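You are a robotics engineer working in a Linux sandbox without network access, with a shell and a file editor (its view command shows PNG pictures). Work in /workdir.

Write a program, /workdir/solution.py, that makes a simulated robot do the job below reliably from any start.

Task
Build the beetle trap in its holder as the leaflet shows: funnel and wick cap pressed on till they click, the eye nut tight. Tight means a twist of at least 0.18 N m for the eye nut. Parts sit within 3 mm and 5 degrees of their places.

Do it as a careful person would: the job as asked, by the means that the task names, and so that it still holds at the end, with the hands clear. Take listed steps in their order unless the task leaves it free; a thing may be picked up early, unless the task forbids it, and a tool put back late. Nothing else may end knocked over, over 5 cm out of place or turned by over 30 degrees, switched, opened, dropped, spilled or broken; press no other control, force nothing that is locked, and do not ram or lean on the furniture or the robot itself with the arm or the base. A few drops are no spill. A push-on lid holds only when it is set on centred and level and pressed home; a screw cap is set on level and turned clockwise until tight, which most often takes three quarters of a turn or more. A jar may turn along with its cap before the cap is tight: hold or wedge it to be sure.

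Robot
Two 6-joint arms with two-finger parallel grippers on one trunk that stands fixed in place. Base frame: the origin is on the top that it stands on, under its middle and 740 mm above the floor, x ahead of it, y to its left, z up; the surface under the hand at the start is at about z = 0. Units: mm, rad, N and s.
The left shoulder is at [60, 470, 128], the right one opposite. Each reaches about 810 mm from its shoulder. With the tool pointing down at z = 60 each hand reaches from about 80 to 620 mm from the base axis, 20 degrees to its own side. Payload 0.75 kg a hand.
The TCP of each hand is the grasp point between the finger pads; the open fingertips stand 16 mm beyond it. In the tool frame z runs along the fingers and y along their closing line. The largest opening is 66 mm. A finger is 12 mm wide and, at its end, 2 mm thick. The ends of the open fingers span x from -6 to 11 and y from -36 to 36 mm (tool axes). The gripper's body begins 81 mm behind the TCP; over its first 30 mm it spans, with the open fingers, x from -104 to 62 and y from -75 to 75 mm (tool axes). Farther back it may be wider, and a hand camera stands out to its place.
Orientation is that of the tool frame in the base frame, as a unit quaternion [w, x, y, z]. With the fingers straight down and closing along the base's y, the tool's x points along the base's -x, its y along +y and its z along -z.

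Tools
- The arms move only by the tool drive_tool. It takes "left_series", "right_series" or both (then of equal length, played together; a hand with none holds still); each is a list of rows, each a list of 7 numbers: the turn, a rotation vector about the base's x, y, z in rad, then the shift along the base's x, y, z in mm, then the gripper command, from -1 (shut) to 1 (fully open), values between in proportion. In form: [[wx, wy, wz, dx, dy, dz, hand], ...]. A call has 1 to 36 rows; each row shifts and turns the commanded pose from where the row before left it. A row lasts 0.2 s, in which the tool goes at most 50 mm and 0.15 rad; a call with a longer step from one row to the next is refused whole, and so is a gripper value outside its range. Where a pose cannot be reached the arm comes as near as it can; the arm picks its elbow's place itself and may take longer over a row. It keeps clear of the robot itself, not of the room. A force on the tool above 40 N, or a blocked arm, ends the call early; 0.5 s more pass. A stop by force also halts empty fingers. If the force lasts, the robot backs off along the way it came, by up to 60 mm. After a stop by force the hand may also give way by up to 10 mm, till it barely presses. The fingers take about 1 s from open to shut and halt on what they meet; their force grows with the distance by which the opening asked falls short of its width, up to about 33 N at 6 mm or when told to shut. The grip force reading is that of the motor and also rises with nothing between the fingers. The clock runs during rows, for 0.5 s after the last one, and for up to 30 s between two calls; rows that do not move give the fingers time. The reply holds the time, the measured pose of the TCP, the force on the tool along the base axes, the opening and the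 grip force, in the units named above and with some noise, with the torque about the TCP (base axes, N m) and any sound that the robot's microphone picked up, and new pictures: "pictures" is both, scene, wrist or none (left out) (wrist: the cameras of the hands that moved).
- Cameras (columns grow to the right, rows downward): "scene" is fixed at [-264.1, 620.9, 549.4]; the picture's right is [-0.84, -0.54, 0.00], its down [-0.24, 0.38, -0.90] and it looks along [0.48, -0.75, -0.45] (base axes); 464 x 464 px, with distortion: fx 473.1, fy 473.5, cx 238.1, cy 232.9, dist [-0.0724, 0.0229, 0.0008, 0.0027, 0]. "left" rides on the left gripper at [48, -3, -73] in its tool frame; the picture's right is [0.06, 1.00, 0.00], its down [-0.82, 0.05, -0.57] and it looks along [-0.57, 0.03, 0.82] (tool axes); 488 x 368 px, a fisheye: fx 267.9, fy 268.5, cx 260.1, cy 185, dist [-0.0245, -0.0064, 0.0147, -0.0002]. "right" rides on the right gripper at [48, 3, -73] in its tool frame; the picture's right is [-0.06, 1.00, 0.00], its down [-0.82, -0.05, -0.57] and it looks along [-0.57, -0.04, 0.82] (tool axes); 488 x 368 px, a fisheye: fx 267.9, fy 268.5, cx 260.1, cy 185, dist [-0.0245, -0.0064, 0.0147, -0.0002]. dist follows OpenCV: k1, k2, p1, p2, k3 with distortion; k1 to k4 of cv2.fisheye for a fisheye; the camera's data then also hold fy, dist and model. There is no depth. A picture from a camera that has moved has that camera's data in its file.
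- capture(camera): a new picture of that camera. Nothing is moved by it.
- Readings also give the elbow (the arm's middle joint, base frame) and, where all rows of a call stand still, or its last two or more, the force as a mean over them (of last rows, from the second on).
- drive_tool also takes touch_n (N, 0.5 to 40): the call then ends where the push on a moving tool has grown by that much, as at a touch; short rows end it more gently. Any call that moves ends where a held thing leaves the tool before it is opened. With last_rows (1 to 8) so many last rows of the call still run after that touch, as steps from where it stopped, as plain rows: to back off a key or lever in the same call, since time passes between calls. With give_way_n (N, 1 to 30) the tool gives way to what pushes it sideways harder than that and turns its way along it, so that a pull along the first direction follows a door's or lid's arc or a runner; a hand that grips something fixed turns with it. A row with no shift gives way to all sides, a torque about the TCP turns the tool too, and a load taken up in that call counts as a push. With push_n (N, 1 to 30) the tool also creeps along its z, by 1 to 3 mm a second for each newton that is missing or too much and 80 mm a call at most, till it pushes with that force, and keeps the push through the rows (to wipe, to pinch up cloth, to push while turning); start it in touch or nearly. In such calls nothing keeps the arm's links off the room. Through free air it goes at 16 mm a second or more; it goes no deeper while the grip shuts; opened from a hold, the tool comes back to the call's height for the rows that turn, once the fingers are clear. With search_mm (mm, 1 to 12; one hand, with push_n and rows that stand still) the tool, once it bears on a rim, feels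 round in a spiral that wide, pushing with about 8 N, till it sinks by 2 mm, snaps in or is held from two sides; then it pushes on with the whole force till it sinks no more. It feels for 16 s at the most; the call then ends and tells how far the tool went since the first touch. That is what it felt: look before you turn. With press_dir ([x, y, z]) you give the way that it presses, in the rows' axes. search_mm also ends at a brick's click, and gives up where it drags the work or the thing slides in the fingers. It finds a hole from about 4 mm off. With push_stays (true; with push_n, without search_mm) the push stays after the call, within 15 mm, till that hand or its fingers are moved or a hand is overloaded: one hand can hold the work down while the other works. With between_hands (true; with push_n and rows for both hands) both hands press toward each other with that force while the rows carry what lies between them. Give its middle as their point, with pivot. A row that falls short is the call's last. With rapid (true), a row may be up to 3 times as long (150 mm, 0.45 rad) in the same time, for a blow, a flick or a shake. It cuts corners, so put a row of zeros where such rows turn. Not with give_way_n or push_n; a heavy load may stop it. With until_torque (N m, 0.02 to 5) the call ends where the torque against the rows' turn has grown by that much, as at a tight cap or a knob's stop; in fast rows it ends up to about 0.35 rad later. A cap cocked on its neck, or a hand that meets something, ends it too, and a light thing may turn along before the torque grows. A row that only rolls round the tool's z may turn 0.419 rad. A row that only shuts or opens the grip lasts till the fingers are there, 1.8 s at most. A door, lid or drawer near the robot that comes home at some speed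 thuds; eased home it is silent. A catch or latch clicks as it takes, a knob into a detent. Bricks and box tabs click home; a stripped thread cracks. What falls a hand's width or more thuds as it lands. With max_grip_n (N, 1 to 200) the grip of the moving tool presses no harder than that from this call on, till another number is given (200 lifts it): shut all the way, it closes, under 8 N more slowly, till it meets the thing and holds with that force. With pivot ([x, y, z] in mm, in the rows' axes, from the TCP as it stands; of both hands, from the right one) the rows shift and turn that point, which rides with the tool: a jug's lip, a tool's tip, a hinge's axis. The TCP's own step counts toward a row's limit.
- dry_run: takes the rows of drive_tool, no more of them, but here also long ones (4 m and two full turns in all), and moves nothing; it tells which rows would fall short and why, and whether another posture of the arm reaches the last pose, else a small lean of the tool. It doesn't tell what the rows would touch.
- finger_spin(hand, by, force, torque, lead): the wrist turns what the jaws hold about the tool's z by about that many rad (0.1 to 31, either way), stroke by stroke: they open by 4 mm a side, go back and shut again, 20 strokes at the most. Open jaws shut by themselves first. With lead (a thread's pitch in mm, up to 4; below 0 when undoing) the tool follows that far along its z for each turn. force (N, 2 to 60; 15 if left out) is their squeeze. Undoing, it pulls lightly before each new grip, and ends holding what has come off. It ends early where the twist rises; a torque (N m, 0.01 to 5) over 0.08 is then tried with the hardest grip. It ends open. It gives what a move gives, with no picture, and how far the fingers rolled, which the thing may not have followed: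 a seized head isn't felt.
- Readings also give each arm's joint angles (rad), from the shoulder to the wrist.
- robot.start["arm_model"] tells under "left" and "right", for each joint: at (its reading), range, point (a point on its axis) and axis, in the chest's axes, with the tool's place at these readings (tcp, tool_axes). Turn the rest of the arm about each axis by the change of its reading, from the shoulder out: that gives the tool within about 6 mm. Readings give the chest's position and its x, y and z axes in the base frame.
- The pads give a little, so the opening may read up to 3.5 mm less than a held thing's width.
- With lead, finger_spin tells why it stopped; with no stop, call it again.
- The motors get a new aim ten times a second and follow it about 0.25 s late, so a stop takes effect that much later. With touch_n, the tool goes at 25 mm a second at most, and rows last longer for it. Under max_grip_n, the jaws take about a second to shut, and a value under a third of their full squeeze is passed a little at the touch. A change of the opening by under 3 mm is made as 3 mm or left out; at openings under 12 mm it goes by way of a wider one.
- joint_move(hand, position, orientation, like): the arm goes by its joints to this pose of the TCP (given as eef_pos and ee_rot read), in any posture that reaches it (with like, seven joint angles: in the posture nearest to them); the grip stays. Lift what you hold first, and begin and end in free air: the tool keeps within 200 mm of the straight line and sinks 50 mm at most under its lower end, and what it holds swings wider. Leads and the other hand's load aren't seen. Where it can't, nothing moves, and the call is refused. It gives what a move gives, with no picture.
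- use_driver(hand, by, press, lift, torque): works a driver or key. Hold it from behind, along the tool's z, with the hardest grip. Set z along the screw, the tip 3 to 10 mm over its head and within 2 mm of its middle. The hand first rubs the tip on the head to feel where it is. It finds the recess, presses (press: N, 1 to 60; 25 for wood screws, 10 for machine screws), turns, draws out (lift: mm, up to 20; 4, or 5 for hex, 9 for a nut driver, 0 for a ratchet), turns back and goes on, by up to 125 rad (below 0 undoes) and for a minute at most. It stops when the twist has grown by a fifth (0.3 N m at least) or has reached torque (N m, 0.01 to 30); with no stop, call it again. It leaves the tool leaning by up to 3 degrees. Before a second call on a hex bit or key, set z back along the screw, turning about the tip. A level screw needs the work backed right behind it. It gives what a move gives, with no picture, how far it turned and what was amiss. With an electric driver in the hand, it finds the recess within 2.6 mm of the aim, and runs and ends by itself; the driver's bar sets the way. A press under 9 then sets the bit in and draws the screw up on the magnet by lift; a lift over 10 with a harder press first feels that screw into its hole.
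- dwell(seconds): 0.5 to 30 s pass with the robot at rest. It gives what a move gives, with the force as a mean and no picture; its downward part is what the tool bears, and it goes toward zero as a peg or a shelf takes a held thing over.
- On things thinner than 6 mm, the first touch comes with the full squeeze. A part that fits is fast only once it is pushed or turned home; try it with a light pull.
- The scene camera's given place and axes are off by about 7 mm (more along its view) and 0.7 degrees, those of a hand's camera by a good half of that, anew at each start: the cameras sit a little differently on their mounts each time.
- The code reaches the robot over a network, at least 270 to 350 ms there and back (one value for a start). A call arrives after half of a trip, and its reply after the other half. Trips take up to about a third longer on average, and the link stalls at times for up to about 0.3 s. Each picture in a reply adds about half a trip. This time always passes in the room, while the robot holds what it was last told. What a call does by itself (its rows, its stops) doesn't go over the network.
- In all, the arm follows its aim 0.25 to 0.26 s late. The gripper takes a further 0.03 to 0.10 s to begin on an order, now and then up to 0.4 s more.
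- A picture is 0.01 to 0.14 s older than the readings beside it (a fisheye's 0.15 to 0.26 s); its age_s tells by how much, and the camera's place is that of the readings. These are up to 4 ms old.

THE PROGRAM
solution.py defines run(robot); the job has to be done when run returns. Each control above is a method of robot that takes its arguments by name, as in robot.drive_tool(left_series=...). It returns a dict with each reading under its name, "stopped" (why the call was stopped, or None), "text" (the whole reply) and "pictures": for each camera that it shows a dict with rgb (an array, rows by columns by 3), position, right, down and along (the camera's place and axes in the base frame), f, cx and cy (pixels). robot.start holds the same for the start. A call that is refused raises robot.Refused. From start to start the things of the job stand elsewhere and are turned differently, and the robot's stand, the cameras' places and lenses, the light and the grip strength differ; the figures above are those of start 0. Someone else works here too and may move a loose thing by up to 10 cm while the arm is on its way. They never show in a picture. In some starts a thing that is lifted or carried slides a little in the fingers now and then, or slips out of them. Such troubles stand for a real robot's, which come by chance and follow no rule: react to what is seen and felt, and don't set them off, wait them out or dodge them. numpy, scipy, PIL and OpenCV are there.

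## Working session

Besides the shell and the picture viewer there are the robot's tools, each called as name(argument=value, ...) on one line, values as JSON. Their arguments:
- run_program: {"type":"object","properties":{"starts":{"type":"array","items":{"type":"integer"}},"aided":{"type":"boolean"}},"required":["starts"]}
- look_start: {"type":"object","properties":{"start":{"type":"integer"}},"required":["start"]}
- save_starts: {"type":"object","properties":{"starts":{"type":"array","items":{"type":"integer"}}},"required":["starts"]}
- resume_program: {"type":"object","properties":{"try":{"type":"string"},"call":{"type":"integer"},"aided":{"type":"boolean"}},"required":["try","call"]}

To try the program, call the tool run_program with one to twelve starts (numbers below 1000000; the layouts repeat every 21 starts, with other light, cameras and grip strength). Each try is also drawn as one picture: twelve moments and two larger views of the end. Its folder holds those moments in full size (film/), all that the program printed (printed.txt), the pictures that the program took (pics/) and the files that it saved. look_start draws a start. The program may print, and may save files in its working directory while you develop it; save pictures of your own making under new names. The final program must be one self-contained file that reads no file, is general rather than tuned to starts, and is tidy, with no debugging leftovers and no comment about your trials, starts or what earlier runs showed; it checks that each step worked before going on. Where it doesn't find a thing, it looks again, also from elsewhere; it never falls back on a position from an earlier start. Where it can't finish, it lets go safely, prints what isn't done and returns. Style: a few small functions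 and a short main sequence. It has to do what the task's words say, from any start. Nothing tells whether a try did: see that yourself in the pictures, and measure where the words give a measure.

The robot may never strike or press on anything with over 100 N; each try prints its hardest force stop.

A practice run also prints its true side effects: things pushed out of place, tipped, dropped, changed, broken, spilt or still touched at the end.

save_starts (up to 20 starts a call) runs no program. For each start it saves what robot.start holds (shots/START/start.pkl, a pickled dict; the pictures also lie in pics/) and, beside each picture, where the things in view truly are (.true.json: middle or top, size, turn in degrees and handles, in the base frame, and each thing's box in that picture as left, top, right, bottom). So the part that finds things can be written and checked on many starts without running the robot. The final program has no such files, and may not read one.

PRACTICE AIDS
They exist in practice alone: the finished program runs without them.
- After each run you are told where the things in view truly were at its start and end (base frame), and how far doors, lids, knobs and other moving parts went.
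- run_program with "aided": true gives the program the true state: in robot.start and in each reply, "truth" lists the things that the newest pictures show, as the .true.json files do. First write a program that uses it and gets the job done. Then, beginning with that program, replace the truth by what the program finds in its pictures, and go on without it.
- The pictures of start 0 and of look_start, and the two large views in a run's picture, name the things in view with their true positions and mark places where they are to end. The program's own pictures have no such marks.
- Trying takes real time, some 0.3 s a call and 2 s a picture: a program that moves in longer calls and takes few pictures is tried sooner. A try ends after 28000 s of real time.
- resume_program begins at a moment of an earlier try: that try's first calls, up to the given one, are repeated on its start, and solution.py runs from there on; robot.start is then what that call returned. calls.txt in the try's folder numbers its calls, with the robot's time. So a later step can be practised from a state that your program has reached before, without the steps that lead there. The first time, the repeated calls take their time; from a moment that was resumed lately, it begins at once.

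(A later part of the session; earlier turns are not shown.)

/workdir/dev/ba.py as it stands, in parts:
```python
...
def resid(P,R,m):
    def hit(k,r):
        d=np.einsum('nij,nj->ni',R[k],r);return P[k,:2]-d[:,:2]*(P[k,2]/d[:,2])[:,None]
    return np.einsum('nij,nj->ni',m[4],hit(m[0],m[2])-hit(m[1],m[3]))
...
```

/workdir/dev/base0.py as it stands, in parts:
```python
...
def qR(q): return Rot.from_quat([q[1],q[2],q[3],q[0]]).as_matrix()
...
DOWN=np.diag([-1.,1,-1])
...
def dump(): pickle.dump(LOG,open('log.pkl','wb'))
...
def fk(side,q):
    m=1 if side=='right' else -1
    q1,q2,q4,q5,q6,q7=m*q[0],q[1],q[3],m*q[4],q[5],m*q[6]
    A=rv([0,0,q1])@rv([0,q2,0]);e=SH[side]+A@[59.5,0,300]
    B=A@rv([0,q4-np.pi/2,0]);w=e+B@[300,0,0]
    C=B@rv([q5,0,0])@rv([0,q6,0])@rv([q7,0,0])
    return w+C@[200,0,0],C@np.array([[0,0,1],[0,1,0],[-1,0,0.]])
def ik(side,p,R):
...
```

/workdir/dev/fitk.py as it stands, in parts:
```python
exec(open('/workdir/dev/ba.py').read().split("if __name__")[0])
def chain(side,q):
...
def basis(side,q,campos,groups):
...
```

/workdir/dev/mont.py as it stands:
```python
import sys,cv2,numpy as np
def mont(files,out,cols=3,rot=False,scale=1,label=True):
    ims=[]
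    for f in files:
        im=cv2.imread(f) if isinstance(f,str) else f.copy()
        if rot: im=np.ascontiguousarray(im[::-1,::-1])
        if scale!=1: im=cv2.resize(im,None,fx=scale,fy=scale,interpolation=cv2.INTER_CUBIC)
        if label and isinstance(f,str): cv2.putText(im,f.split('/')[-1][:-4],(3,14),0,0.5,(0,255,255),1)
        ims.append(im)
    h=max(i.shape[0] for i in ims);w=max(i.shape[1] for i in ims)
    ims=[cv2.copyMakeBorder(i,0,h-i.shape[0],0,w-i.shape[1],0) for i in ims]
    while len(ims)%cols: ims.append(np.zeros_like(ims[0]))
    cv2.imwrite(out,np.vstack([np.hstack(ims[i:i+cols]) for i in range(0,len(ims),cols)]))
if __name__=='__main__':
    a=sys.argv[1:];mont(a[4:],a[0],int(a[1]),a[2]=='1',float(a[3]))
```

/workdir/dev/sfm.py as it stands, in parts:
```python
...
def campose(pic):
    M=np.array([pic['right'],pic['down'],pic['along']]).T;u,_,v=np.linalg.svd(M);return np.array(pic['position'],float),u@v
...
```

```bash
cd /workdir; sed -i 's/\.split("if __name__")\[0\]/.rsplit("\\nif __name__",1)[0]/' dev/fitk.py dev/ba.py; python3 dev/fitk.py runs/005_start0
```

```text
[] ev -409.0 0.2 res [0.16 0.14 0.13 0.12 0.12 0.09]
['sag'] ev -423.0 0.2 res [0.15 0.13 0.13 0.09 0.12 0.09]
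['play'] ev -421.5 0.2 res [0.16 0.14 0.13 0.12 0.12 0.09]
['sag', 'play'] ev -431.5 0.2 res [0.14 0.13 0.13 0.08 0.11 0.09]
    off0=0.79 off1=-0.04 sag1=0.00 play1=-0.00 off2=0.04 sag2=0.00 play2=0.00 off3=-1.31 sag3=-0.18 play3=0.03 off4=0.35 sag4=-0.25 play4=0.02 off5=2.36 sag5=-0.29 play5=-0.10 camr0=0.48 camt0=-0.88 baset0=-1.31 camr1=0.05 camt1=2.70 baset1=0.51 camr2=0.32 camt2=1.87 baset2=-1.33
    off0=0.73 off1=-0.48 sag1=0.01 play1=-0.03 off2=0.49 sag2=-0.05 play2=0.03 off3=-0.96 sag3=-0.37 play3=0.03 off4=2.71 sag4=-0.61 play4=0.08 off5=-0.17 sag5=0.21 play5=0.07 camr0=0.08 camt0=5.61 baset0=1.31 camr1=0.07 camt1=-1.78 baset1=-0.51 camr2=0.08 camt2=-5.63 baset2=-2.04
['gain'] ev -441.5 0.2 res [0.16 0.14 0.13 0.11 0.11 0.1 ]
['sin'] ev -456.7 0.2 res [0.15 0.14 0.13 0.1  0.11 0.09]
['link', 'base'] ev -389.2 0.1 res [0.07 0.06 0.07 0.07 0.05 0.06]
['sag', 'play', 'link', 'base'] ev -418.9 0.1 res [0.06 0.05 0.07 0.06 0.05 0.05]
['sag', 'play', 'link', 'base', 'gain'] ev -443.5 0.1 res [0.06 0.05 0.06 0.06 0.05 0.04]
    off0=0.92 gain0=0.08 off1=-0.24 sag1=0.03 play1=-0.02 gain1=-0.26 off2=0.11 sag2=-0.03 play2=0.01 gain2=-0.08 off3=-1.35 sag3=-0.28 play3=0.03 gain3=-0.05 off4=0.44 sag4=-0.15 play4=0.01 gain4=-0.02 off5=2.38 sag5=-0.23 play5=-0.08 gain5=0.01 camr0=0.49 camt0=-1.07 baset0=-1.14 baser0=0.02 up0=-0.44 fo0=-1.67 upr0=0.02 camr1=0.06 camt1=2.67 baset1=3.01 baser1=0.05 up1=-0.04 fo1=-0.04 camr2=0.28 camt2=0.99 baset2=-1.41 up2=-1.88 fo2=-1.17 upr2=-0.04 for2=-0.07
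    off0=0.84 gain0=-0.07 off1=-0.64 sag1=0.07 play1=-0.04 gain1=-0.33 off2=0.34 sag2=-0.01 play2=0.02 gain2=0.03 off3=-0.86 sag3=-0.47 play3=-0.01 gain3=0.34 off4=2.71 sag4=-0.18 play4=-0.01 gain4=-0.03 off5=-0.30 sag5=-0.02 play5=-0.00 gain5=0.00 camr0=0.07 camt0=5.31 baset0=1.14 baser0=-0.27 up0=-0.65 fo0=-1.47 upr0=0.00 camr1=0.15 camt1=-1.74 baset1=-3.01 baser1=0.04 up1=-0.38 fo1=-0.38 camr2=0.16 camt2=-6.21 baset2=-1.62 up2=-2.33 fo2=-0.48 upr2=0.01 for2=-0.16
```

```bash
cd /workdir; cat dev/base0.py > solution.py; cat >> solution.py <<'E'
def run(robot):
    s='right';D=[]
    last=robot.start
    cp,cR=np.array(last[s+'_eef_pos']),qR(last[s+'_ee_rot'])
    def to(q,n=1,tag='',hold=0):
        nonlocal cp,cR
        p,R=fk(s,q);w=Rot.from_matrix(R@cR.T).as_rotvec()
        rows=[[float(x) for x in[*(w/n),*((p-cp)/n),1]]]*n+[[0.]*6+[1]]*hold
        r=robot.drive_tool(right_series=rows);cp,cR=p,R
        D.append((tag,q.copy(),r))
    q=ik(s,cp,cR)
    for k in range(3):to(q,tag='still')
    q=ik(s,[300,-250,250],DOWN);to(q,4,'go')
    for k in range(3):to(q,tag='still')
    for j in(0,1,3,4,5,6):
        for d in [1]*6+[-1]*12+[1]*6:
            q[j]+=d*0.006;to(q,tag=j)
    pickle.dump(D,open('d.pkl','wb'))
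E
```

```text
(no output)
```

run_program(starts=[0])

```text
start 0: the program ran to its end; ended at 154 s after 151 calls; force stops 0; side effects: none; picture: runs/006_start0/film.png
truly, at the start (base frame, mm): catch jar middle [63.0, 135.0, 38.0], turned 152.0 degrees; drain strainer middle [400.0, 70.0, 29.0], turned 140.0 degrees; trap fin middle [269.0, 228.0, 70.0], turned -9.0 degrees; trap fin middle [261.0, 183.0, 70.0], turned -9.0 degrees; trap fin middle [254.0, 139.0, 70.0], turned -9.0 degrees; trap fin middle [247.0, 94.0, 70.0], turned -9.0 degrees; trap roof middle [361.0, -419.0, 12.0], turned 63.0 degrees; lure vial middle [365.0, 201.0, 30.0], turned -74.0 degrees; trap funnel middle [372.0, -161.0, 77.0], turned 162.0 degrees; eye nut middle [265.0, -270.0, 8.0], turned -174.0 degrees; wick cap middle [201.0, -330.0, 10.0], turned -147.0 degrees; fin rack middle [234.0, 165.0, 22.0], turned -99.0 degrees; trap leaflet middle [624.0, -81.0, 133.0], turned -90.0 degrees
truly, at the end (base frame, mm): catch jar middle [63.0, 135.0, 38.0], turned 152.0 degrees; drain strainer middle [400.0, 70.0, 29.0], turned 140.0 degrees; trap fin middle [269.0, 228.0, 70.0], turned -9.0 degrees; trap fin middle [261.0, 183.0, 70.0], turned -9.0 degrees; trap fin middle [254.0, 139.0, 70.0], turned -9.0 degrees; trap fin middle [247.0, 94.0, 70.0], turned -9.0 degrees; trap roof middle [361.0, -419.0, 12.0], turned 63.0 degrees; lure vial middle [365.0, 201.0, 30.0], turned -74.0 degrees; trap funnel middle [372.0, -161.0, 77.0], turned 162.0 degrees; eye nut middle [265.0, -270.0, 8.0], turned -174.0 degrees; wick cap middle [201.0, -330.0, 10.0], turned -147.0 degrees; fin rack middle [234.0, 165.0, 22.0], turned -99.0 degrees; trap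 leaflet middle [624.0, -81.0, 133.0], turned -90.0 degrees
```

```bash
cd /workdir; cat > t.py <<'E'
exec(open('dev/base0.py').read())
D=pickle.load(open('runs/006_start0/d.pkl','rb'))
for i,(tag,q,r) in enumerate(D[:7]):
    print(tag,r['t'],((np.array(r['right_joint angles'])-q)*1000).round()[[0,1,3,4,5,6]],np.array(r['right_eef_pos'])-fk('right',q)[0],r['right_wrist_force'],r['right_torque'])
for j in(0,1,3,4,5,6):
    E=[(q,r) for tag,q,r in D if tag==j]
    print(j,[int(round((r['right_joint angles'][j]-q[j])*1000)) for q,r in E])
    print('   others',[(np.array(r['right_joint angles'])-q)[[0,1,3,4,5,6]].round(3)*1000 for q,r in E[5::6]])
print(D[-1][2]['text'])
E
python3 t.py
```

```text
still 0.9 [ 0.  1.  1. -0.  1.  0.] [-0.1 -0.2 -0. ] [-1.5, -0.5, -1.0] [0.07, 0.0, 0.03]
still 1.9 [ 0.  1.  1. -0.  1.  0.] [-0.1 -0.2 -0. ] [-2.0, -2.7, -2.9] [0.05, 0.02, 0.04]
still 2.9 [ 0.  1.  1. -0.  1.  0.] [-0.1 -0.2 -0. ] [-2.2, -1.3, -2.2] [0.06, 0.02, -0.04]
go 4.5 [ -5.  23. -13.   0.  11.  -5.] [ 3.4  0.7 -3.3] [8.5, 7.8, 6.6] [-0.24, 0.2, 0.01]
still 5.5 [ -5.  21. -11.   0.  11.  -4.] [ 3.   0.5 -3.5] [9.7, 7.2, 6.0] [-0.28, 0.2, 0.03]
still 6.5 [ -5.  21. -11.   0.  11.  -4.] [ 3.   0.5 -3.5] [8.8, 6.1, 6.0] [-0.24, 0.2, 0.01]
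still 7.6 [ -5.  21. -11.   0.  11.  -4.] [ 3.   0.5 -3.5] [9.4, 8.1, 6.2] [-0.25, 0.17, 0.01]
0 [-6, -7, -3, -5, -4, -7, -1, 5, 1, 0, 4, 2, 4, 1, 4, 1, 2, 4, -2, -6, -1, -4, -3, 2]
   others [array([-7., 16., -6.,  2.,  6.,  2.]), array([ 2., 16., -1.,  2., -0., -4.]), array([ 4., 16., -1.,  0.,  2., -2.]), array([ 2., 16., -1., -2.,  2.,  5.])]
1 [10, 4, -2, -8, -11, -13, -7, 0, 6, 12, 18, 17, 22, 24, 22, 22, 23, 22, 16, 10, 4, -2, -8, -14]
   others [array([  2., -13.,   3.,  -3.,  -3.,   5.]), array([ 0., 17.,  3.,  0.,  2.,  5.]), array([ 0., 22.,  3.,  0.,  4.,  5.]), array([  0., -14.,   3.,  -2.,  -0.,   5.])]
3 [-3, -4, -10, -4, -8, -4, 2, 8, 6, 6, 7, 6, 5, 6, 5, 7, 10, 4, -2, -5, -7, -8, -9, -6]
   others [array([ 0., -7., -4., -2., -0.,  5.]), array([ 2., -7.,  6., -2.,  4.,  5.]), array([ 0., -7.,  4.,  0.,  4.,  0.]), array([ 0., -7., -6.,  0.,  2.,  0.])]
4 [-1, -2, -2, -3, -4, -6, 1, -1, 5, 2, 1, 5, 4, 2, 1, 5, 4, 3, -5, -4, -5, -5, -6, -7]
   others [array([ 0., -7., -1., -6., -0.,  0.]), array([-2., -7., -1.,  5., -0., -4.]), array([ 0., -7., -1.,  3., -0., -4.]), array([ 2., -7., -1., -7., -0., -2.])]
5 [-2, -3, -4, -4, -5, -6, 0, 4, 9, 11, 5, 9, 10, 7, 8, 10, 8, 10, 4, -2, -1, -5, -4, 0]
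   others [array([ 2., -7., -1.,  0., -6., -2.]), array([ 2., -7., -1.,  0.,  9., -2.]), array([ 0., -5., -1., -2., 10., -4.]), array([ 0., -5., -1., -2., -0., -4.])]
6 [1, 2, -4, -5, -4, -3, 3, 4, 10, 7, 8, 10, 8, 8, 9, 10, 5, 6, 0, 1, -1, 0, 1, 0]
   others [array([ 2., -5., -1., -2., -0., -3.]), array([ 2., -5., -1., -2., -0., 10.]), array([ 2., -5., -1., -2., -0.,  6.]), array([ 2., -5., -1., -2., -0.,  0.])]
t: 153.4
left_eef_pos: [343.8, 88.4, 256.3]
left_ee_rot: [-0.004, 0.0, 1.0, 0.006]
left_wrist_force: [0.1, -1.3, 1.2]
left_torque: [0.0, -0.1, 0.07]
left_grip_width: 66.0
left_gripper_force: 0.0
left_joint angles: [0.932, 0.487, 0.0, 0.778, 0.0, 1.894, 0.93]
left_elbow: [175.0, 315.1, 365.0]
right_eef_pos: [299.6, -250.1, 252.4]
right_ee_rot: [0.003, 0.0, 1.0, 0.002]
right_wrist_force: [0.0, -1.1, 1.0]
right_torque: [0.11, -0.03, 0.07]
right_grip_width: 66.0
right_gripper_force: 0.1
right_joint angles: [0.744, -0.115, 0.0, 1.623, -0.002, 1.628, 0.742]
right_elbow: [77.9, -453.1, 432.8]
right joints allow a turn about the tool's z of: [2.269, -3.665]
chest position: [0.0, -0.2, 128.0]
chest axes: [[1.0, 0.0, 0.0], [0.0, 1.0, 0.0], [0.0, 0.0, 1.0]]
```

```bash
cd /workdir; cat > dev/crop.py <<'E'
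import sys,pickle,cv2,numpy as np
sys.path.insert(0,'/workdir/dev')
from mont import mont
run=sys.argv[1];items=eval(sys.argv[2]);cols=int(sys.argv[3]);out=int(sys.argv[4])
L=pickle.load(open(f'/workdir/runs/{run}/log.pkl','rb'));ims=[]
for i,x,y,h in items:
    l=L[i];im=np.ascontiguousarray(l['reply']['pictures'][l['side']]['rgb'][::-1,::-1,::-1])
    im=cv2.getRectSubPix(im,(2*h,2*h),(x,y));im=cv2.resize(im,(out,out),interpolation=cv2.INTER_CUBIC)
    im=(255*(im/255.)**0.7).astype(np.uint8)
    cv2.putText(im,f"{i}",(3,14),0,0.5,(0,255,255),1);ims.append(im)
mont(ims,'/workdir/m.png',cols)
E
python3 dev/crop.py 005_start0 "[(16,225,185,120),(14,210,185,110),(11,215,190,95),(17,280,110,90),(8,225,190,110),(13,220,195,95)]" 3 600
```

```text
(no output)
```

View /workdir/m.png

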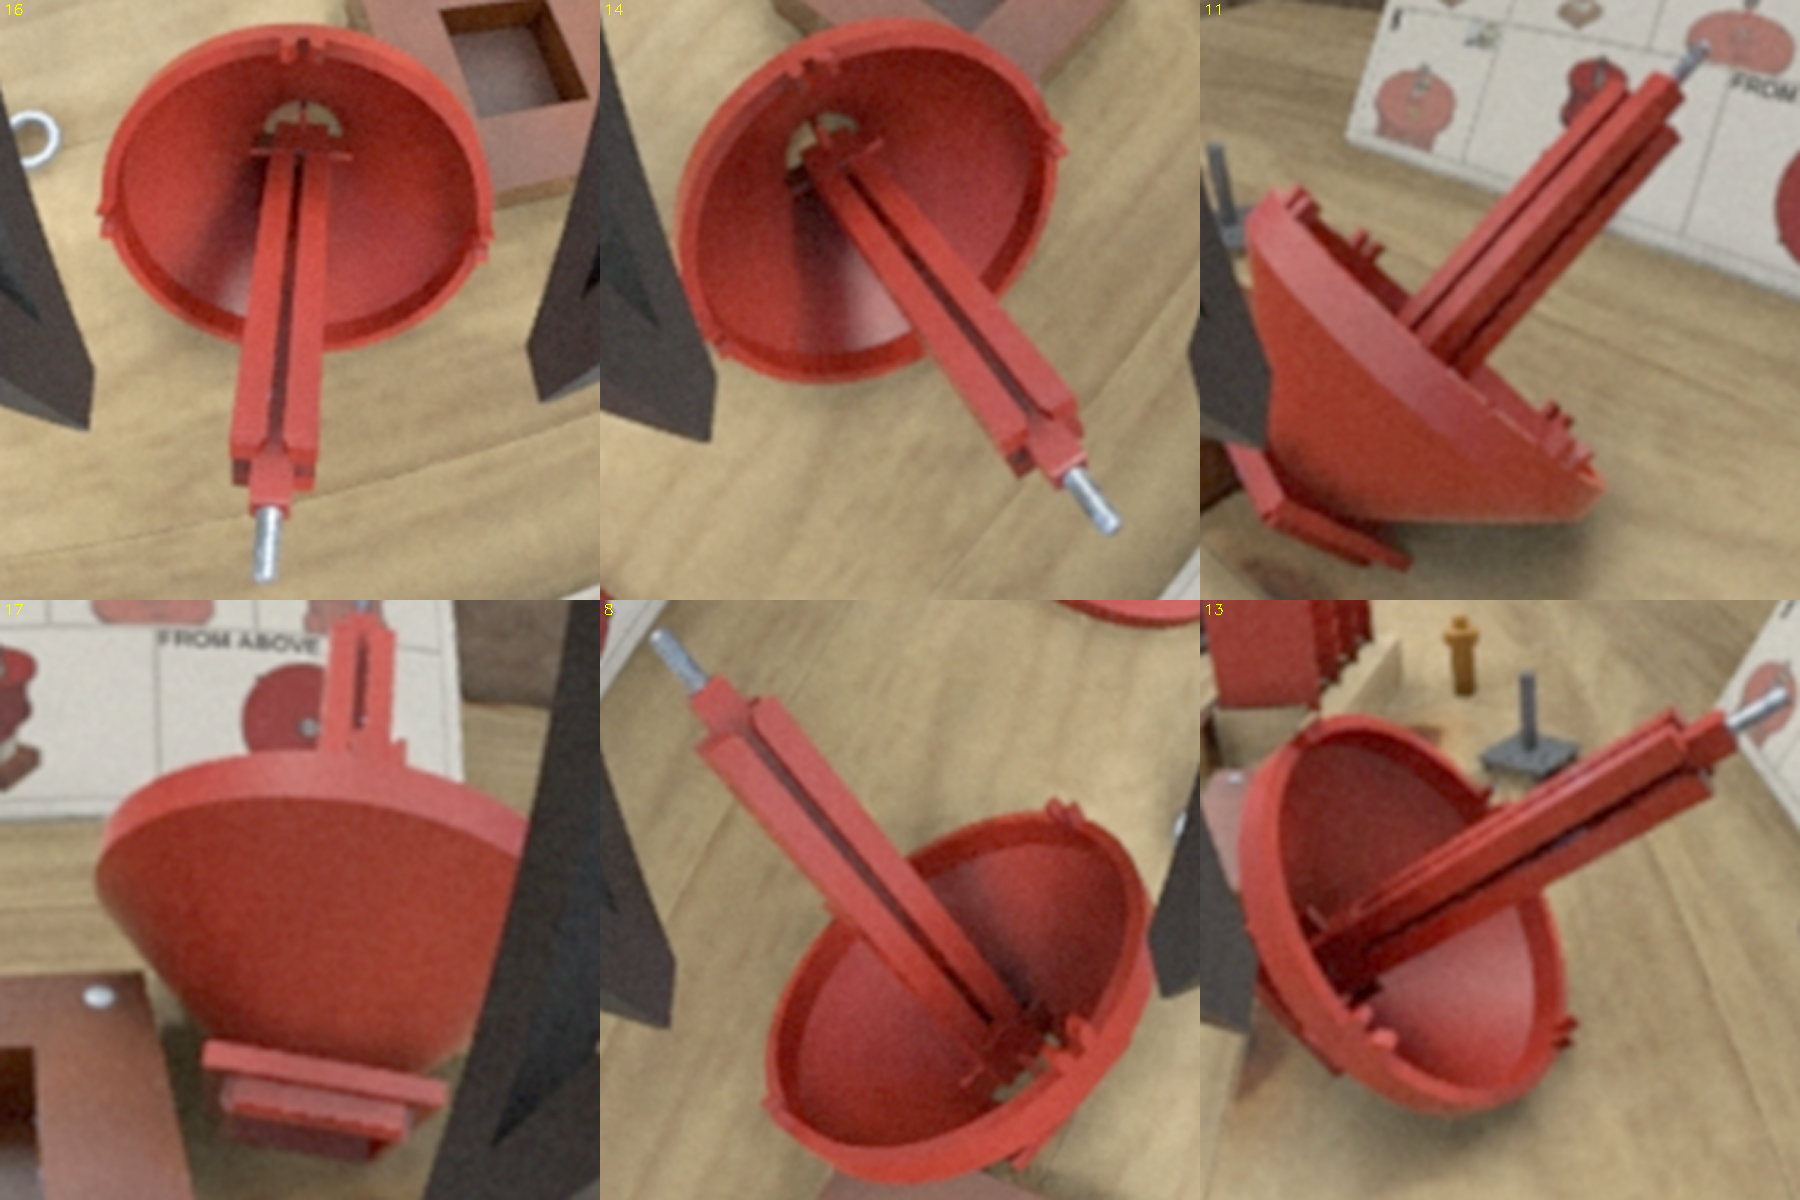

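```bash
cd /workdir; cat > t.py <<'E'
exec(open('dev/base0.py').read())
D=pickle.load(open('runs/006_start0/d.pkl','rb'))
Q=np.array([r['right_joint angles'] for t,q,r in D])
for j in(0,1,3,4,5,6):print(j,np.unique((Q[:,j]*1000).round().astype(int)))
for t,q,r in D[7:31]:
    p,R=fk('right',r['right_joint angles']);print(((np.array(r['right_joint angles'])-q)*1000).round()[[0,1,3,4,5,6]],np.array(r['right_eef_pos'])-fk('right',q)[0],np.array(r['right_eef_pos'])-p)
E
python3 t.py
```

```text
0 [674 710 712 714 719 723 726 728 731 733 737 740 742 744 747 752 754 757 761 768 771]
1 [-124 -120 -117 -115 -112 -106  -98  -94  -93  -91  -89  -87  -86   -9]
3 [1515 1592 1595 1599 1604 1607 1609 1611 1613 1616 1618 1621 1623 1625 1627 1630 1632 1637 1642 1644 1646 1648 1656]
4 [-35 -33 -28 -26 -23 -19 -17 -12 -10  -7  -3  -2   0   2   3   5   7  10  14  16  21  23  26  30  31]
5 [1602 1606 1609 1611 1614 1618 1623 1625 1627 1628 1630 1632 1634 1635 1637 1639 1642 1648 1649 1651 1653 1655 1656 1658]
6 [672 712 717 719 723 728 730 733 737 738 740 742 744 745 747 749 752 756 761 768 770 775]
[-6. 19. -8.  0.  7. -2.] [ 3.62  0.36 -3.9 ] [0.53 0.15 0.17]
[-7. 16. -6.  0.  6. -2.] [ 3.16 -0.16 -3.3 ] [0.23 0.2  0.38]
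[-3. 16. -6. -2.  6.  0.] [ 2.5   0.52 -3.2 ] [0.19 0.2  0.48]
[-5. 16. -6.  0.  6. -2.] [ 3.05  0.3  -3.1 ] [0.56 0.16 0.58]
[-4. 16. -6.  0.  6.  0.] [ 2.81  0.6  -3.1 ] [0.55 0.21 0.58]
[-7. 16. -6.  2.  6.  2.] [ 2.67  0.6  -3.3 ] [0.01 0.62 0.38]
[-1. 16. -6.  2.  6. -4.] [ 1.31  2.   -3.3 ] [0.01 0.62 0.38]
[ 5. 16. -6. -2.  6. -2.] [ 0.55  2.2  -3.1 ] [ 0.06 -0.01  0.58]
[ 1. 16. -6.  0.  6. -4.] [ 1.6   1.62 -3.2 ] [0.46 0.06 0.48]
[ 0. 16. -6.  3.  6. -5.] [ 1.56  1.64 -3.  ] [ 0.6  -0.11  0.68]
[ 4. 16. -1. -2. -0. -4.] [ 1.12  2.36 -4.4 ] [0.17 0.22 0.78]
[ 2. 16. -1.  2. -0. -4.] [ 1.3  2.  -4.7] [ 0.43 -0.25  0.48]
[ 4. 16. -1. -2. -0. -4.] [ 0.88  2.34 -4.5 ] [-0.09  0.21  0.68]
[ 1. 16. -1.  2. -0. -4.] [ 1.08  1.9  -4.4 ] [-0.03 -0.1   0.78]
[ 4. 16. -1. -2.  2. -4.] [ 0.38  2.36 -4.6 ] [-0.32  0.5   0.57]
[ 1. 16. -1.  0.  2. -4.] [ 1.39  1.32 -4.7 ] [ 0.29 -0.09  0.47]
[ 2. 16. -1.  2. -0. -4.] [ 1.01  1.8  -4.7 ] [ 0.08 -0.42  0.48]
[ 4. 16. -1.  0.  2. -2.] [ 0.44  2.18 -4.6 ] [-0.04  0.03  0.57]
[-2. 16. -1.  0.  2.  2.] [ 1.71  0.7  -4.6 ] [-0.04  0.03  0.57]
[-6. 16. -1.  2.  2.  0.] [ 2.59 -0.08 -4.7 ] [ 0.25 -0.07  0.47]
[-1. 16. -1. -2.  2.  2.] [ 1.78  0.56 -4.4 ] [-0.01 -0.08  0.77]
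[-4. 16. -1.  0.  2.  3.] [ 2.18  0.4  -4.4 ] [0.01 0.19 0.77]
[-3. 16. -1.  2.  2.  3.] [ 1.88  0.74 -4.4 ] [ 0.2  -0.02  0.77]
[ 2. 16. -1. -2.  2.  5.] [ 1.   1.4 -4.3] [-0.11  0.01  0.87]
```

```bash
mkdir -p /workdir/src; cd /workdir; cat > src/10_geometry.py <<'E'
# ---------------------------------------------------------------- geometry
# Poses are 4 x 4 matrices, lengths mm, angles rad unless a name says degrees.

X_AXIS, Y_AXIS, Z_AXIS = np.eye(3)
DEG = np.pi / 180


def unit(v):
    v = np.asarray(v, float)
    return v / (np.linalg.norm(v, axis=-1, keepdims=True) + 1e-12)


def shift(x=0., y=0., z=0.):
    T = np.eye(4)
    T[:3, 3] = x, y, z
    return T


def turn(rotvec):
    T = np.eye(4)
    T[:3, :3] = cv2.Rodrigues(np.array(rotvec, float))[0]
    return T


def about(axis, degrees):
    return turn(axis * degrees * DEG)


def frame(x, z, origin):
    """The pose whose z axis is z and whose x axis is as near to x as can be."""
    z = unit(z)
    y = unit(np.cross(z, x))
    T = shift(*origin)
    T[:3, :3] = np.array([np.cross(y, z), y, z]).T
    return T


def inv(T):
    out = np.eye(4)
    out[:3, :3] = T[:3, :3].T
    out[:3, 3] = -T[:3, :3].T @ T[:3, 3]
    return out


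def carry(T, points):
    return np.asarray(points, float) @ T[:3, :3].T + T[:3, 3]


def nudge(T, step):
    """T shifted by step[:3] and turned about its own origin by step[3:], both in base axes."""
    out = turn(step[3:]) @ T
    out[:3, 3] = T[:3, 3] + step[:3]
    return out


def gap(A, B):
    """The step that nudges A to B."""
    return np.r_[B[:3, 3] - A[:3, 3], Rotation.from_matrix(B[:3, :3] @ A[:3, :3].T).as_rotvec()]


def apart(A, B):
    """Distance (mm) and angle (degrees) between two poses."""
    step = gap(A, B)
    return np.linalg.norm(step[:3]), np.linalg.norm(step[3:]) / DEG


def tilt_of(T):
    return np.arccos(np.clip(T[2, 2], -1, 1)) / DEG


class Lens:
    """A hand camera's fisheye."""

    def __init__(self, picture):
        self.f = np.array([picture["f"], picture["fy"]])
        self.c = np.array([picture["cx"], picture["cy"]])
        self.poly = np.r_[np.array(picture["dist"])[::-1], 1.]

    def pixels(self, points):
        r = np.hypot(points[..., 0], points[..., 1]) + 1e-9
        a = np.minimum(np.arctan2(r, points[..., 2]), 1.5)
        return points[..., :2] * (a * np.polyval(self.poly, a * a) / r)[..., None] * self.f + self.c

    def rays(self, pixels):
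        m = (np.asarray(pixels, float) - self.c) / self.f
        a = d = np.linalg.norm(m, axis=-1) + 1e-9
        for _ in range(5):
            a = d / np.polyval(self.poly, a * a)
        return np.concatenate([m * (np.sin(a) / d)[..., None], np.cos(a)[..., None]], -1)

E
cat > t.py <<'E'
import numpy as np,cv2,pickle
from scipy.spatial.transform import Rotation
exec(open('src/10_geometry.py').read())
np.set_printoptions(precision=4,suppress=True)
L=pickle.load(open('runs/005_start0/log.pkl','rb'))
def rd(d,s):
    T=shift(*d[s+'_eef_pos']);T[:3,:3]=Rotation.from_quat(np.roll(d[s+'_ee_rot'],-1)).as_matrix();return T
def cam(p): return frame(p['right'],p['along'],p['position'])
for s in('left','right'):
    A=[gap(np.eye(4),inv(rd(l['last'],s))@cam(l['reply']['pictures'][s])) for l in L if l['side']==s]
    print(s,np.median(A,0),np.std(A,0))
    A=[]
    for k in range(21):
        d=pickle.load(open(f'shots/{k}/start.pkl','rb'));A.append(gap(np.eye(4),inv(rd(d,s))@cam(d['pictures'][s])))
    print(s,np.median(A,0),np.std(A,0))
E
python3 t.py
```

```text
left [ 48.0504  -1.7771 -73.7321  -0.4902  -0.4615   1.4598] [0.1475 0.1447 0.1669 0.0009 0.001  0.0009]
left [ 47.9858  -1.8117 -73.7356  -0.4903  -0.4607   1.4596] [0.3116 0.1327 0.28   0.0011 0.0012 0.0011]
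right [ 47.1924   2.8425 -72.9507  -0.4696  -0.4973   1.5741] [0.1698 0.1295 0.1411 0.0011 0.0008 0.0009]
right [ 47.3233   2.9061 -72.9359  -0.4697  -0.4976   1.5746] [0.8938 0.1517 0.8234 0.0013 0.0011 0.0011]
```

```bash
cd /workdir; cat > src/20_shapes.py <<'E'

# ---------------------------------------------------------------- shapes of the parts

def lathe(profile, sides=32, at=np.eye(4)):
    """Rings of a solid of revolution about z; profile holds (radius, z), counterclockwise."""
    a = (np.arange(sides) + .5) * 2 * np.pi / sides
    grow = 1 / np.cos(np.pi / sides) if sides == 4 else 1 + (np.pi / sides) ** 2 / 3
    circle = np.c_[np.cos(a), np.sin(a)] * grow
    return carry(at, [np.c_[circle * r, np.full(sides, z)] for r, z in profile])


def rod(radius, z0, z1, sides=24, at=np.eye(4)):
    return lathe([(0, z0), (radius, z0), (radius, z1), (0, z1)], sides, at)


def slab(outline, z0, z1, at=np.eye(4)):
    """Rings of a prism with a counterclockwise, star-shaped outline."""
    rim = np.array(outline, float)
    middle = rim * 0 + rim.mean(0)
    return carry(at, [np.c_[o, np.full(len(rim), z)]
                      for o, z in ((middle, z0), (rim, z0), (rim, z1), (middle, z1))])


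def box(x0, x1, y0, y1, z0, z1, at=np.eye(4)):
    return slab([(x0, y0), (x1, y0), (x1, y1), (x0, y1)], z0, z1, at)


def four(make):
    return [make(about(Z_AXIS, 90 * k)) for k in range(4)]


class Shape:
    """Triangles, edge samples and surface samples of a union of solids."""

    def __init__(self, solids, step=3.):
        triangles, edges = [], []
        for a in solids:
            b = np.roll(a, -1, 1)
            quads = np.stack([a[:-1], b[:-1], b[1:], a[1:]], 2)
            triangles += [quads[:, :, k].reshape(-1, 3, 3) for k in ([0, 1, 2], [0, 2, 3])]
            n = unit(np.cross(b[1:] - a[:-1], a[1:] - b[:-1]))
            edges += [np.stack([a[1:-1], b[1:-1], n[:-1], n[1:]], 2).reshape(-1, 4, 3),
                      np.stack([b[:-1], b[1:], n, np.roll(n, -1, 1)], 2).reshape(-1, 4, 3)]
        t = np.concatenate(triangles)
        normal = np.cross(t[:, 1] - t[:, 0], t[:, 2] - t[:, 0])
        area = np.linalg.norm(normal, axis=1) / 2
        self.triangles, self.facing = t[area > 1e-6], unit(normal[area > 1e-6])
        self._sample_edges(np.concatenate(edges), step)
        self._sample_surface(area[area > 1e-6])

    def _sample_edges(self, e, step):
        length = np.linalg.norm(e[:, 1] - e[:, 0], axis=1)
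        bend = (e[:, 2] * e[:, 3]).sum(1)
        keep = (length > 1e-3) & (bend < .9999)
        e, length, bend = e[keep], length[keep], bend[keep]
        count = np.maximum(1, np.round(length / step)).astype(int)
        k = np.repeat(np.arange(len(e)), count)
        along = np.concatenate([(np.arange(c) + .5) / c for c in count])[:, None]
        self.points = e[k, 0] + (e[k, 1] - e[k, 0]) * along
        self.tangents = unit(e[k, 1] - e[k, 0])
        self.sides = e[k, 2:]
        self.crease = bend[k] < .8
        self.share = np.minimum(1, (length / count)[k] / step)

    def _sample_surface(self, area, count=400):
        rng = np.random.default_rng(0)
        k = rng.choice(len(area), count, p=area / area.sum())
        self.skin = np.einsum("nk,nkd->nd", rng.dirichlet([1, 1, 1], count), self.triangles[k])
        self.skin_facing = self.facing[k]

    def hides(self, eye, points, slack=.4):
        """Which of the points this shape hides from the eye (all in the shape's axes)."""
        t = self.triangles - eye
        depth = (t[:, 0] * self.facing).sum(1)
        front = depth < 0
        t, rays = t[front], (points - eye).astype(np.float32)
        inside = np.ones((len(rays), len(t)), bool)
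        for k in range(3):
            inside &= rays @ np.cross(t[:, k], t[:, k - 1]).astype(np.float32).T > 0
        i, j = np.nonzero(inside)
        beyond = (rays[i] * self.facing[front][j]).sum(1) - depth[front][j] < -slack / 4
        hidden = np.zeros(len(rays), bool)
        hidden[i[beyond]] = True
        return hidden

    def outline(self, eye):
        """Indices of the edge samples that show from the eye, and which are silhouettes."""
        front = np.einsum("nkd,nd->nk", self.sides, eye - self.points) > 0
        rim = front[:, 0] != front[:, 1]
        k = np.nonzero(rim | (self.crease & front[:, 0]))[0]
        k = k[~self.hides(eye, self.points[k] + .1 * self.sides[k].sum(1))]
        return k, rim[k]

E
cat > dev/meas.py <<'E'
"""offline measuring of part dimensions"""
import numpy as np,cv2,pickle,sys
from scipy.spatial.transform import Rotation
from scipy.ndimage import map_coordinates
sys.path.insert(0,'/workdir/dev')
from mont import mont
np.set_printoptions(precision=2,suppress=True,linewidth=170)
for f in('10_geometry','20_shapes'):exec(open(f'/workdir/src/{f}.py').read())
class V:pass
def load(run,posefile='cal.pkl'):
    L=pickle.load(open(f'/workdir/runs/{run}/log.pkl','rb'));T=pickle.load(open(f'/workdir/runs/{run}/{posefile}','rb'));out=[];M={}
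    for s in('left','right'):
        ims=np.array([l['reply']['pictures'][s]['rgb'].max(2) for l in L if l['side']==s])
        if len(ims):M[s]=cv2.dilate((np.percentile(ims,85,axis=0)<95).astype(np.uint8),np.ones((7,7),np.uint8))
    for i,(l,t) in enumerate(zip(L,T)):
        v=V();p=l['reply']['pictures'][l['side']];v.rgb=p['rgb'];v.lens=Lens(p);v.pose=t;v.mask=M[l['side']];v.i=i
        v.im=cv2.GaussianBlur(np.sqrt(v.rgb.astype(np.float32)+10),(0,0),.6);out.append(v)
    return out
def edges(v,sh,T,R):
    C=inv(v.pose)@T;k,rim=sh.outline(inv(C)[:3,3])
    uv=v.lens.pixels(carry(C,sh.points[k]));t=unit(v.lens.pixels(carry(C,sh.points[k]+sh.tangents[k]*.1))-uv);n=t[:,::-1]*[1,-1]
    ok=(uv>6).all(1)&(uv<[482,362]).all(1);ok[ok]=v.mask[uv[ok,1].astype(int),uv[ok,0].astype(int)]==0
    k,uv,t,n=k[ok],uv[ok],t[ok],n[ok]
    if not len(k):return k,uv,n,np.zeros(0),np.zeros(0)
    s=np.arange(-R-.5,R+.6,.5);P=0
    for a in(-1,0,1):
        g=(uv[:,None]+n[:,None]*s[:,None]+t[:,None]*a).astype(np.float32);P=P+cv2.remap(v.im,g[...,0],g[...,1],cv2.INTER_CUBIC,borderMode=cv2.BORDER_REPLICATE)/3
    G=np.linalg.norm(P[:,2:]-P[:,:-2],axis=2);s=s[1:-1]
    pk=(G[:,1:-1]>=G[:,2:])&(G[:,1:-1]>=G[:,:-2]);sc=np.minimum(G[:,1:-1],.8)*pk*np.exp(-.5*(s[1:-1]/(R*.6))**2)
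    j=sc.argmax(1)+1;i=np.arange(len(k));a,b,c=G[i,j-1],G[i,j],G[i,j+1]
    d=s[j]+.25*(a-c)/np.minimum(a-2*b+c,-1e-6);w=np.clip((b-.15)/.5,0,1)*(sc.max(1)>0)*sh.share[k]
    return k,uv,n,np.clip(d,-R,R),w
def fit(build,par,free,T,views,dof=(0,1,2,3,4,5),Rs=(8,8,5,5,3,3,2,2,2),parfrom=2,verbose=True):
    par=dict(par)
    for it,R in enumerate(Rs):
        solids=build(**par);sh=Shape(solids);fr=free if it>=parfrom else []
        D=[]
        for nme in fr:
            s2=Shape(build(**{**par,nme:par[nme]+1e-4}))
            D.append((s2.points-sh.points)/1e-4 if s2.points.shape==sh.points.shape else (sh.points-Shape(build(**{**par,nme:par[nme]-1e-4})).points)/1e-4)
        Js=[];ds=[];ws=[]
        for v in views:
            k,uv,n,d,w=edges(v,sh,T,R)
            if not len(k):continue
            Ci=inv(v.pose);J=[]
            for a in dof:
                e=np.zeros(6);e[a]=1e-3/(1 if a<3 else 50);J.append(((v.lens.pixels(carry(Ci@nudge(T,e),sh.points[k]))-uv)*n).sum(1)/1e-3)
            for dd in D:J.append(((v.lens.pixels(carry(Ci@T,sh.points[k]+dd[k]*1e-3))-uv)*n).sum(1)/1e-3)
            Js.append(np.array(J).T);ds.append(d);ws.append(w)
        J,d,w0=np.vstack(Js),np.concatenate(ds),np.concatenate(ws);x=np.zeros(J.shape[1])
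        for _ in range(6):
            w=w0/(1+((d-J@x)/(R/4))**2)**2;A=(J.T*w)@J+np.eye(len(x))*.5;x=np.linalg.solve(A,(J.T*w)@d)
        e=np.zeros(6);e[list(dof)]=x[:len(dof)];e[3:]/=50;T=nudge(T,e)
        for nme,dx in zip(fr,x[len(dof):]):par[nme]+=dx
    if verbose:
        sd=np.sqrt(np.diag(np.linalg.inv(A)))
        print('pos',T[:3,3],'zyz',Rotation.from_matrix(T[:3,:3]).as_euler('ZYZ',degrees=True) if T[2,2]<.99999 else np.degrees(np.arctan2(T[1,0],T[0,0])),'med',np.median(abs(d[w0>.3])).round(2),'inl',(w.sum()/len(w)).round(2))
        print('  ',', '.join(f'{k}={par[k]:.2f}({s:.2f})' for k,s in zip(free,sd[len(dof):])))
    return par,T
def overlay(v,items,size=480,half=None,centre=None,draw=True):
    uv=[]
    for sh,T in items:
        C=inv(v.pose)@T;k,_=sh.outline(inv(C)[:3,3]);uv.append(v.lens.pixels(carry(C,sh.points[k])))
    uv=np.vstack(uv);c=(uv.max(0)+uv.min(0))/2 if centre is None else v.lens.pixels(carry(inv(v.pose),centre));h=half or (uv.max(0)-uv.min(0)).max()*.55+4
    s=size/(2*h);M=np.array([[-s,0,size/2+s*c[0]],[0,-s,size/2+s*c[1]]])
    im=cv2.warpAffine(np.ascontiguousarray(v.rgb[...,::-1]),M,(size,size),flags=cv2.INTER_CUBIC);im=(255*(im/255.)**.75).astype(np.uint8)
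    if draw:
        for p in uv@M[:,:2].T+M[:,2]:cv2.circle(im,tuple(int(x*8) for x in p),8,(255,255,0),-1,cv2.LINE_AA,3)
    cv2.putText(im,str(v.i),(3,14),0,.5,(0,255,255),1);return im
E
cat > dev/mkcal.py <<'E'
exec(open('/workdir/dev/fitk.py').read().rsplit("\nif __name__",1)[0])
L=pickle.load(open(sys.argv[1]+'/log.pkl','rb'));P,R,sd,m=pickle.load(open(sys.argv[1]+'/poses.pkl','rb'));groups=sys.argv[2:]
pics=[l['reply']['pictures'][l['side']] for l in L];N=len(L)
P0=np.array([campose(p)[0] for p in pics]);R0=np.array([campose(p)[1] for p in pics])
get=lambda x:(P0+x[:,:3],Rot.from_rotvec(x[:,3:]/200).as_matrix()@R0)
x=np.c_[P-P0,Rot.from_matrix(R@R0.transpose(0,2,1)).as_rotvec()*200]
Bs=[basis(l['side'],l['last'][l['side']+'_joint angles'],P0[i],groups) for i,l in enumerate(L)]
n=Bs[0][0].shape[1];B=np.zeros((N*6,2*n))
for i,l in enumerate(L):o=n*(l['side']=='left');B[i*6:i*6+6,o:o+n]=Bs[i][0]
sig=np.r_[Bs[0][1],Bs[0][1]];Cv=(B*sig**2)@B.T+np.eye(N*6)*.2**2
for it in range(4):
    r=resid(*get(x),m);J=np.zeros((len(r),2,N*6))
    for k in range(N*6):
        y=x.copy().ravel();y[k]+=1e-3;J[:,:,k]=(resid(*get(y.reshape(N,6)),m)-r)/1e-3
    w=1/(1+(r**2).sum(1));Jw=(J*w[:,None,None]).reshape(-1,N*6);H=Jw.T@J.reshape(-1,N*6);g=H@x.ravel()-Jw.T@r.ravel()
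    x=np.linalg.solve(H+np.linalg.inv(Cv),g).reshape(N,6)
th=sig**2*(B.T@np.linalg.solve(Cv,x.ravel()))
for k in(0,1):print('   ',' '.join(f'{a}={b:.2f}' for a,b in zip(Bs[0][2],th[k*n:k*n+n])))
P,R=get(x);T=np.tile(np.eye(4),(N,1,1));T[:,:3,:3]=R;T[:,:3,3]=P
pickle.dump(T,open(sys.argv[1]+'/cal.pkl','wb'))
E
python3 dev/mkcal.py runs/005_start0
cat > dev/m1.py <<'E'
exec(open('/workdir/dev/meas.py').read())
W=load('005_start0');ims=[]
def show(b,par,T,idx): ims.extend(overlay(W[i],[(Shape(b(**par)),T)]) for i in idx)
def roof(R,e,h,r,H,sq,hx,hy,hr,hz):
    return [lathe([(0,0),(R,0),(R,e),(r,h),(r,H),(0,H)],48),rod(sq,H,H+.05,4),rod(hr,0,.05,24,shift(hx,hy,hz)@turn(unit([-hy,hx,0])*np.arctan((h-e)/(R-r))))]
par=dict(R=78.5,e=3,h=14,r=16,H=24,sq=5.3,hx=30,hy=-30,hr=9,hz=10.5)
par,T=fit(roof,par,list(par),shift(361,-419,0)@about(Z_AXIS,63),[W[i] for i in(0,1,2,3,4,8,10)],dof=(0,1,5));show(roof,par,T,(0,1,2,4))
def jar(a,b,H):return [lathe([(0,0),(a,0),(a,H),(b,H),(b,3),(0,3)],4)]
par=dict(a=27,b=24,H=75);par,T=fit(jar,par,list(par),shift(63,135,0)@about(Z_AXIS,152),[W[i] for i in(23,24,27,28,32,33)],dof=(0,1,5));show(jar,par,T,(27,32))
def holder(a,b,H,d,s,sr):return [lathe([(0,0),(a,0),(a,H),(b,H),(b,d),(0,d)],4)]+four(lambda Q:rod(sr,H,H+.3,12,Q@shift(s,s)))
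par=dict(a=60,b=28,H=36,d=6,s=48,sr=4);par,T=fit(holder,par,list(par),shift(275,-72,0),[W[i] for i in(9,10,12,14,16,17)],dof=(0,1,5),Rs=(14,14,10,10,8,8,5,5,3,3,2,2));show(holder,par,T,(9,10,14,17))
def vial(r,R,z0,z1,n,H):return [lathe([(0,0),(r,0),(r,z0),(R,z0),(R,z1),(n,z1),(n,H),(0,H)],24)]
par=dict(r=8,R=13,z0=42,z1=50,n=6,H=60);par,T=fit(vial,par,list(par),shift(365,201,0),[W[i] for i in(18,19,20,22,26,31)],dof=(0,1));show(vial,par,T,(19,31))
mont(ims,'m.png',4)
E
python3 dev/m1.py
```

```text
    off0=0.77 off1=-0.02 off2=0.03 off3=-1.31 off4=0.37 off5=2.33 camr0=0.49 camt0=-0.94 baset0=-1.42 camr1=0.05 camt1=2.72 baset1=0.61 camr2=0.34 camt2=2.31 baset2=-0.90
    off0=0.72 off1=-0.41 off2=0.31 off3=-0.94 off4=2.72 off5=-0.16 camr0=0.08 camt0=5.53 baset0=1.42 camr1=0.10 camt1=-1.83 baset1=-0.61 camr2=0.06 camt2=-4.84 baset2=-0.87
pos [ 357.41 -417.58    0.  ] zyz 64.00315690691828 med 0.27 inl 0.3
   R=78.52(0.07), e=0.65(0.21), h=12.24(0.21), r=15.69(0.06), H=23.47(0.13), sq=5.23(0.08), hx=29.69(0.41), hy=-29.79(0.41), hr=9.55(0.11), hz=11.34(0.27)
pos [ 58.73 134.57   0.  ] zyz 152.19986376349223 med 0.42 inl 0.31
   a=25.03(0.07), b=25.55(0.08), H=73.86(0.11)
pos [278.06 -68.7    0.  ] zyz -6.053338005830211 med 0.67 inl 0.09
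   a=61.37(0.11), b=31.39(0.15), H=31.90(0.22), d=1.77(0.53), s=49.76(0.23), sr=8.17(0.24)
pos [363.94 200.14   0.  ] zyz 0.0 med 0.57 inl 0.09
   r=7.81(0.30), R=11.78(0.18), z0=39.74(0.47), z1=49.35(0.28), n=5.57(0.17), H=58.94(0.35)
```

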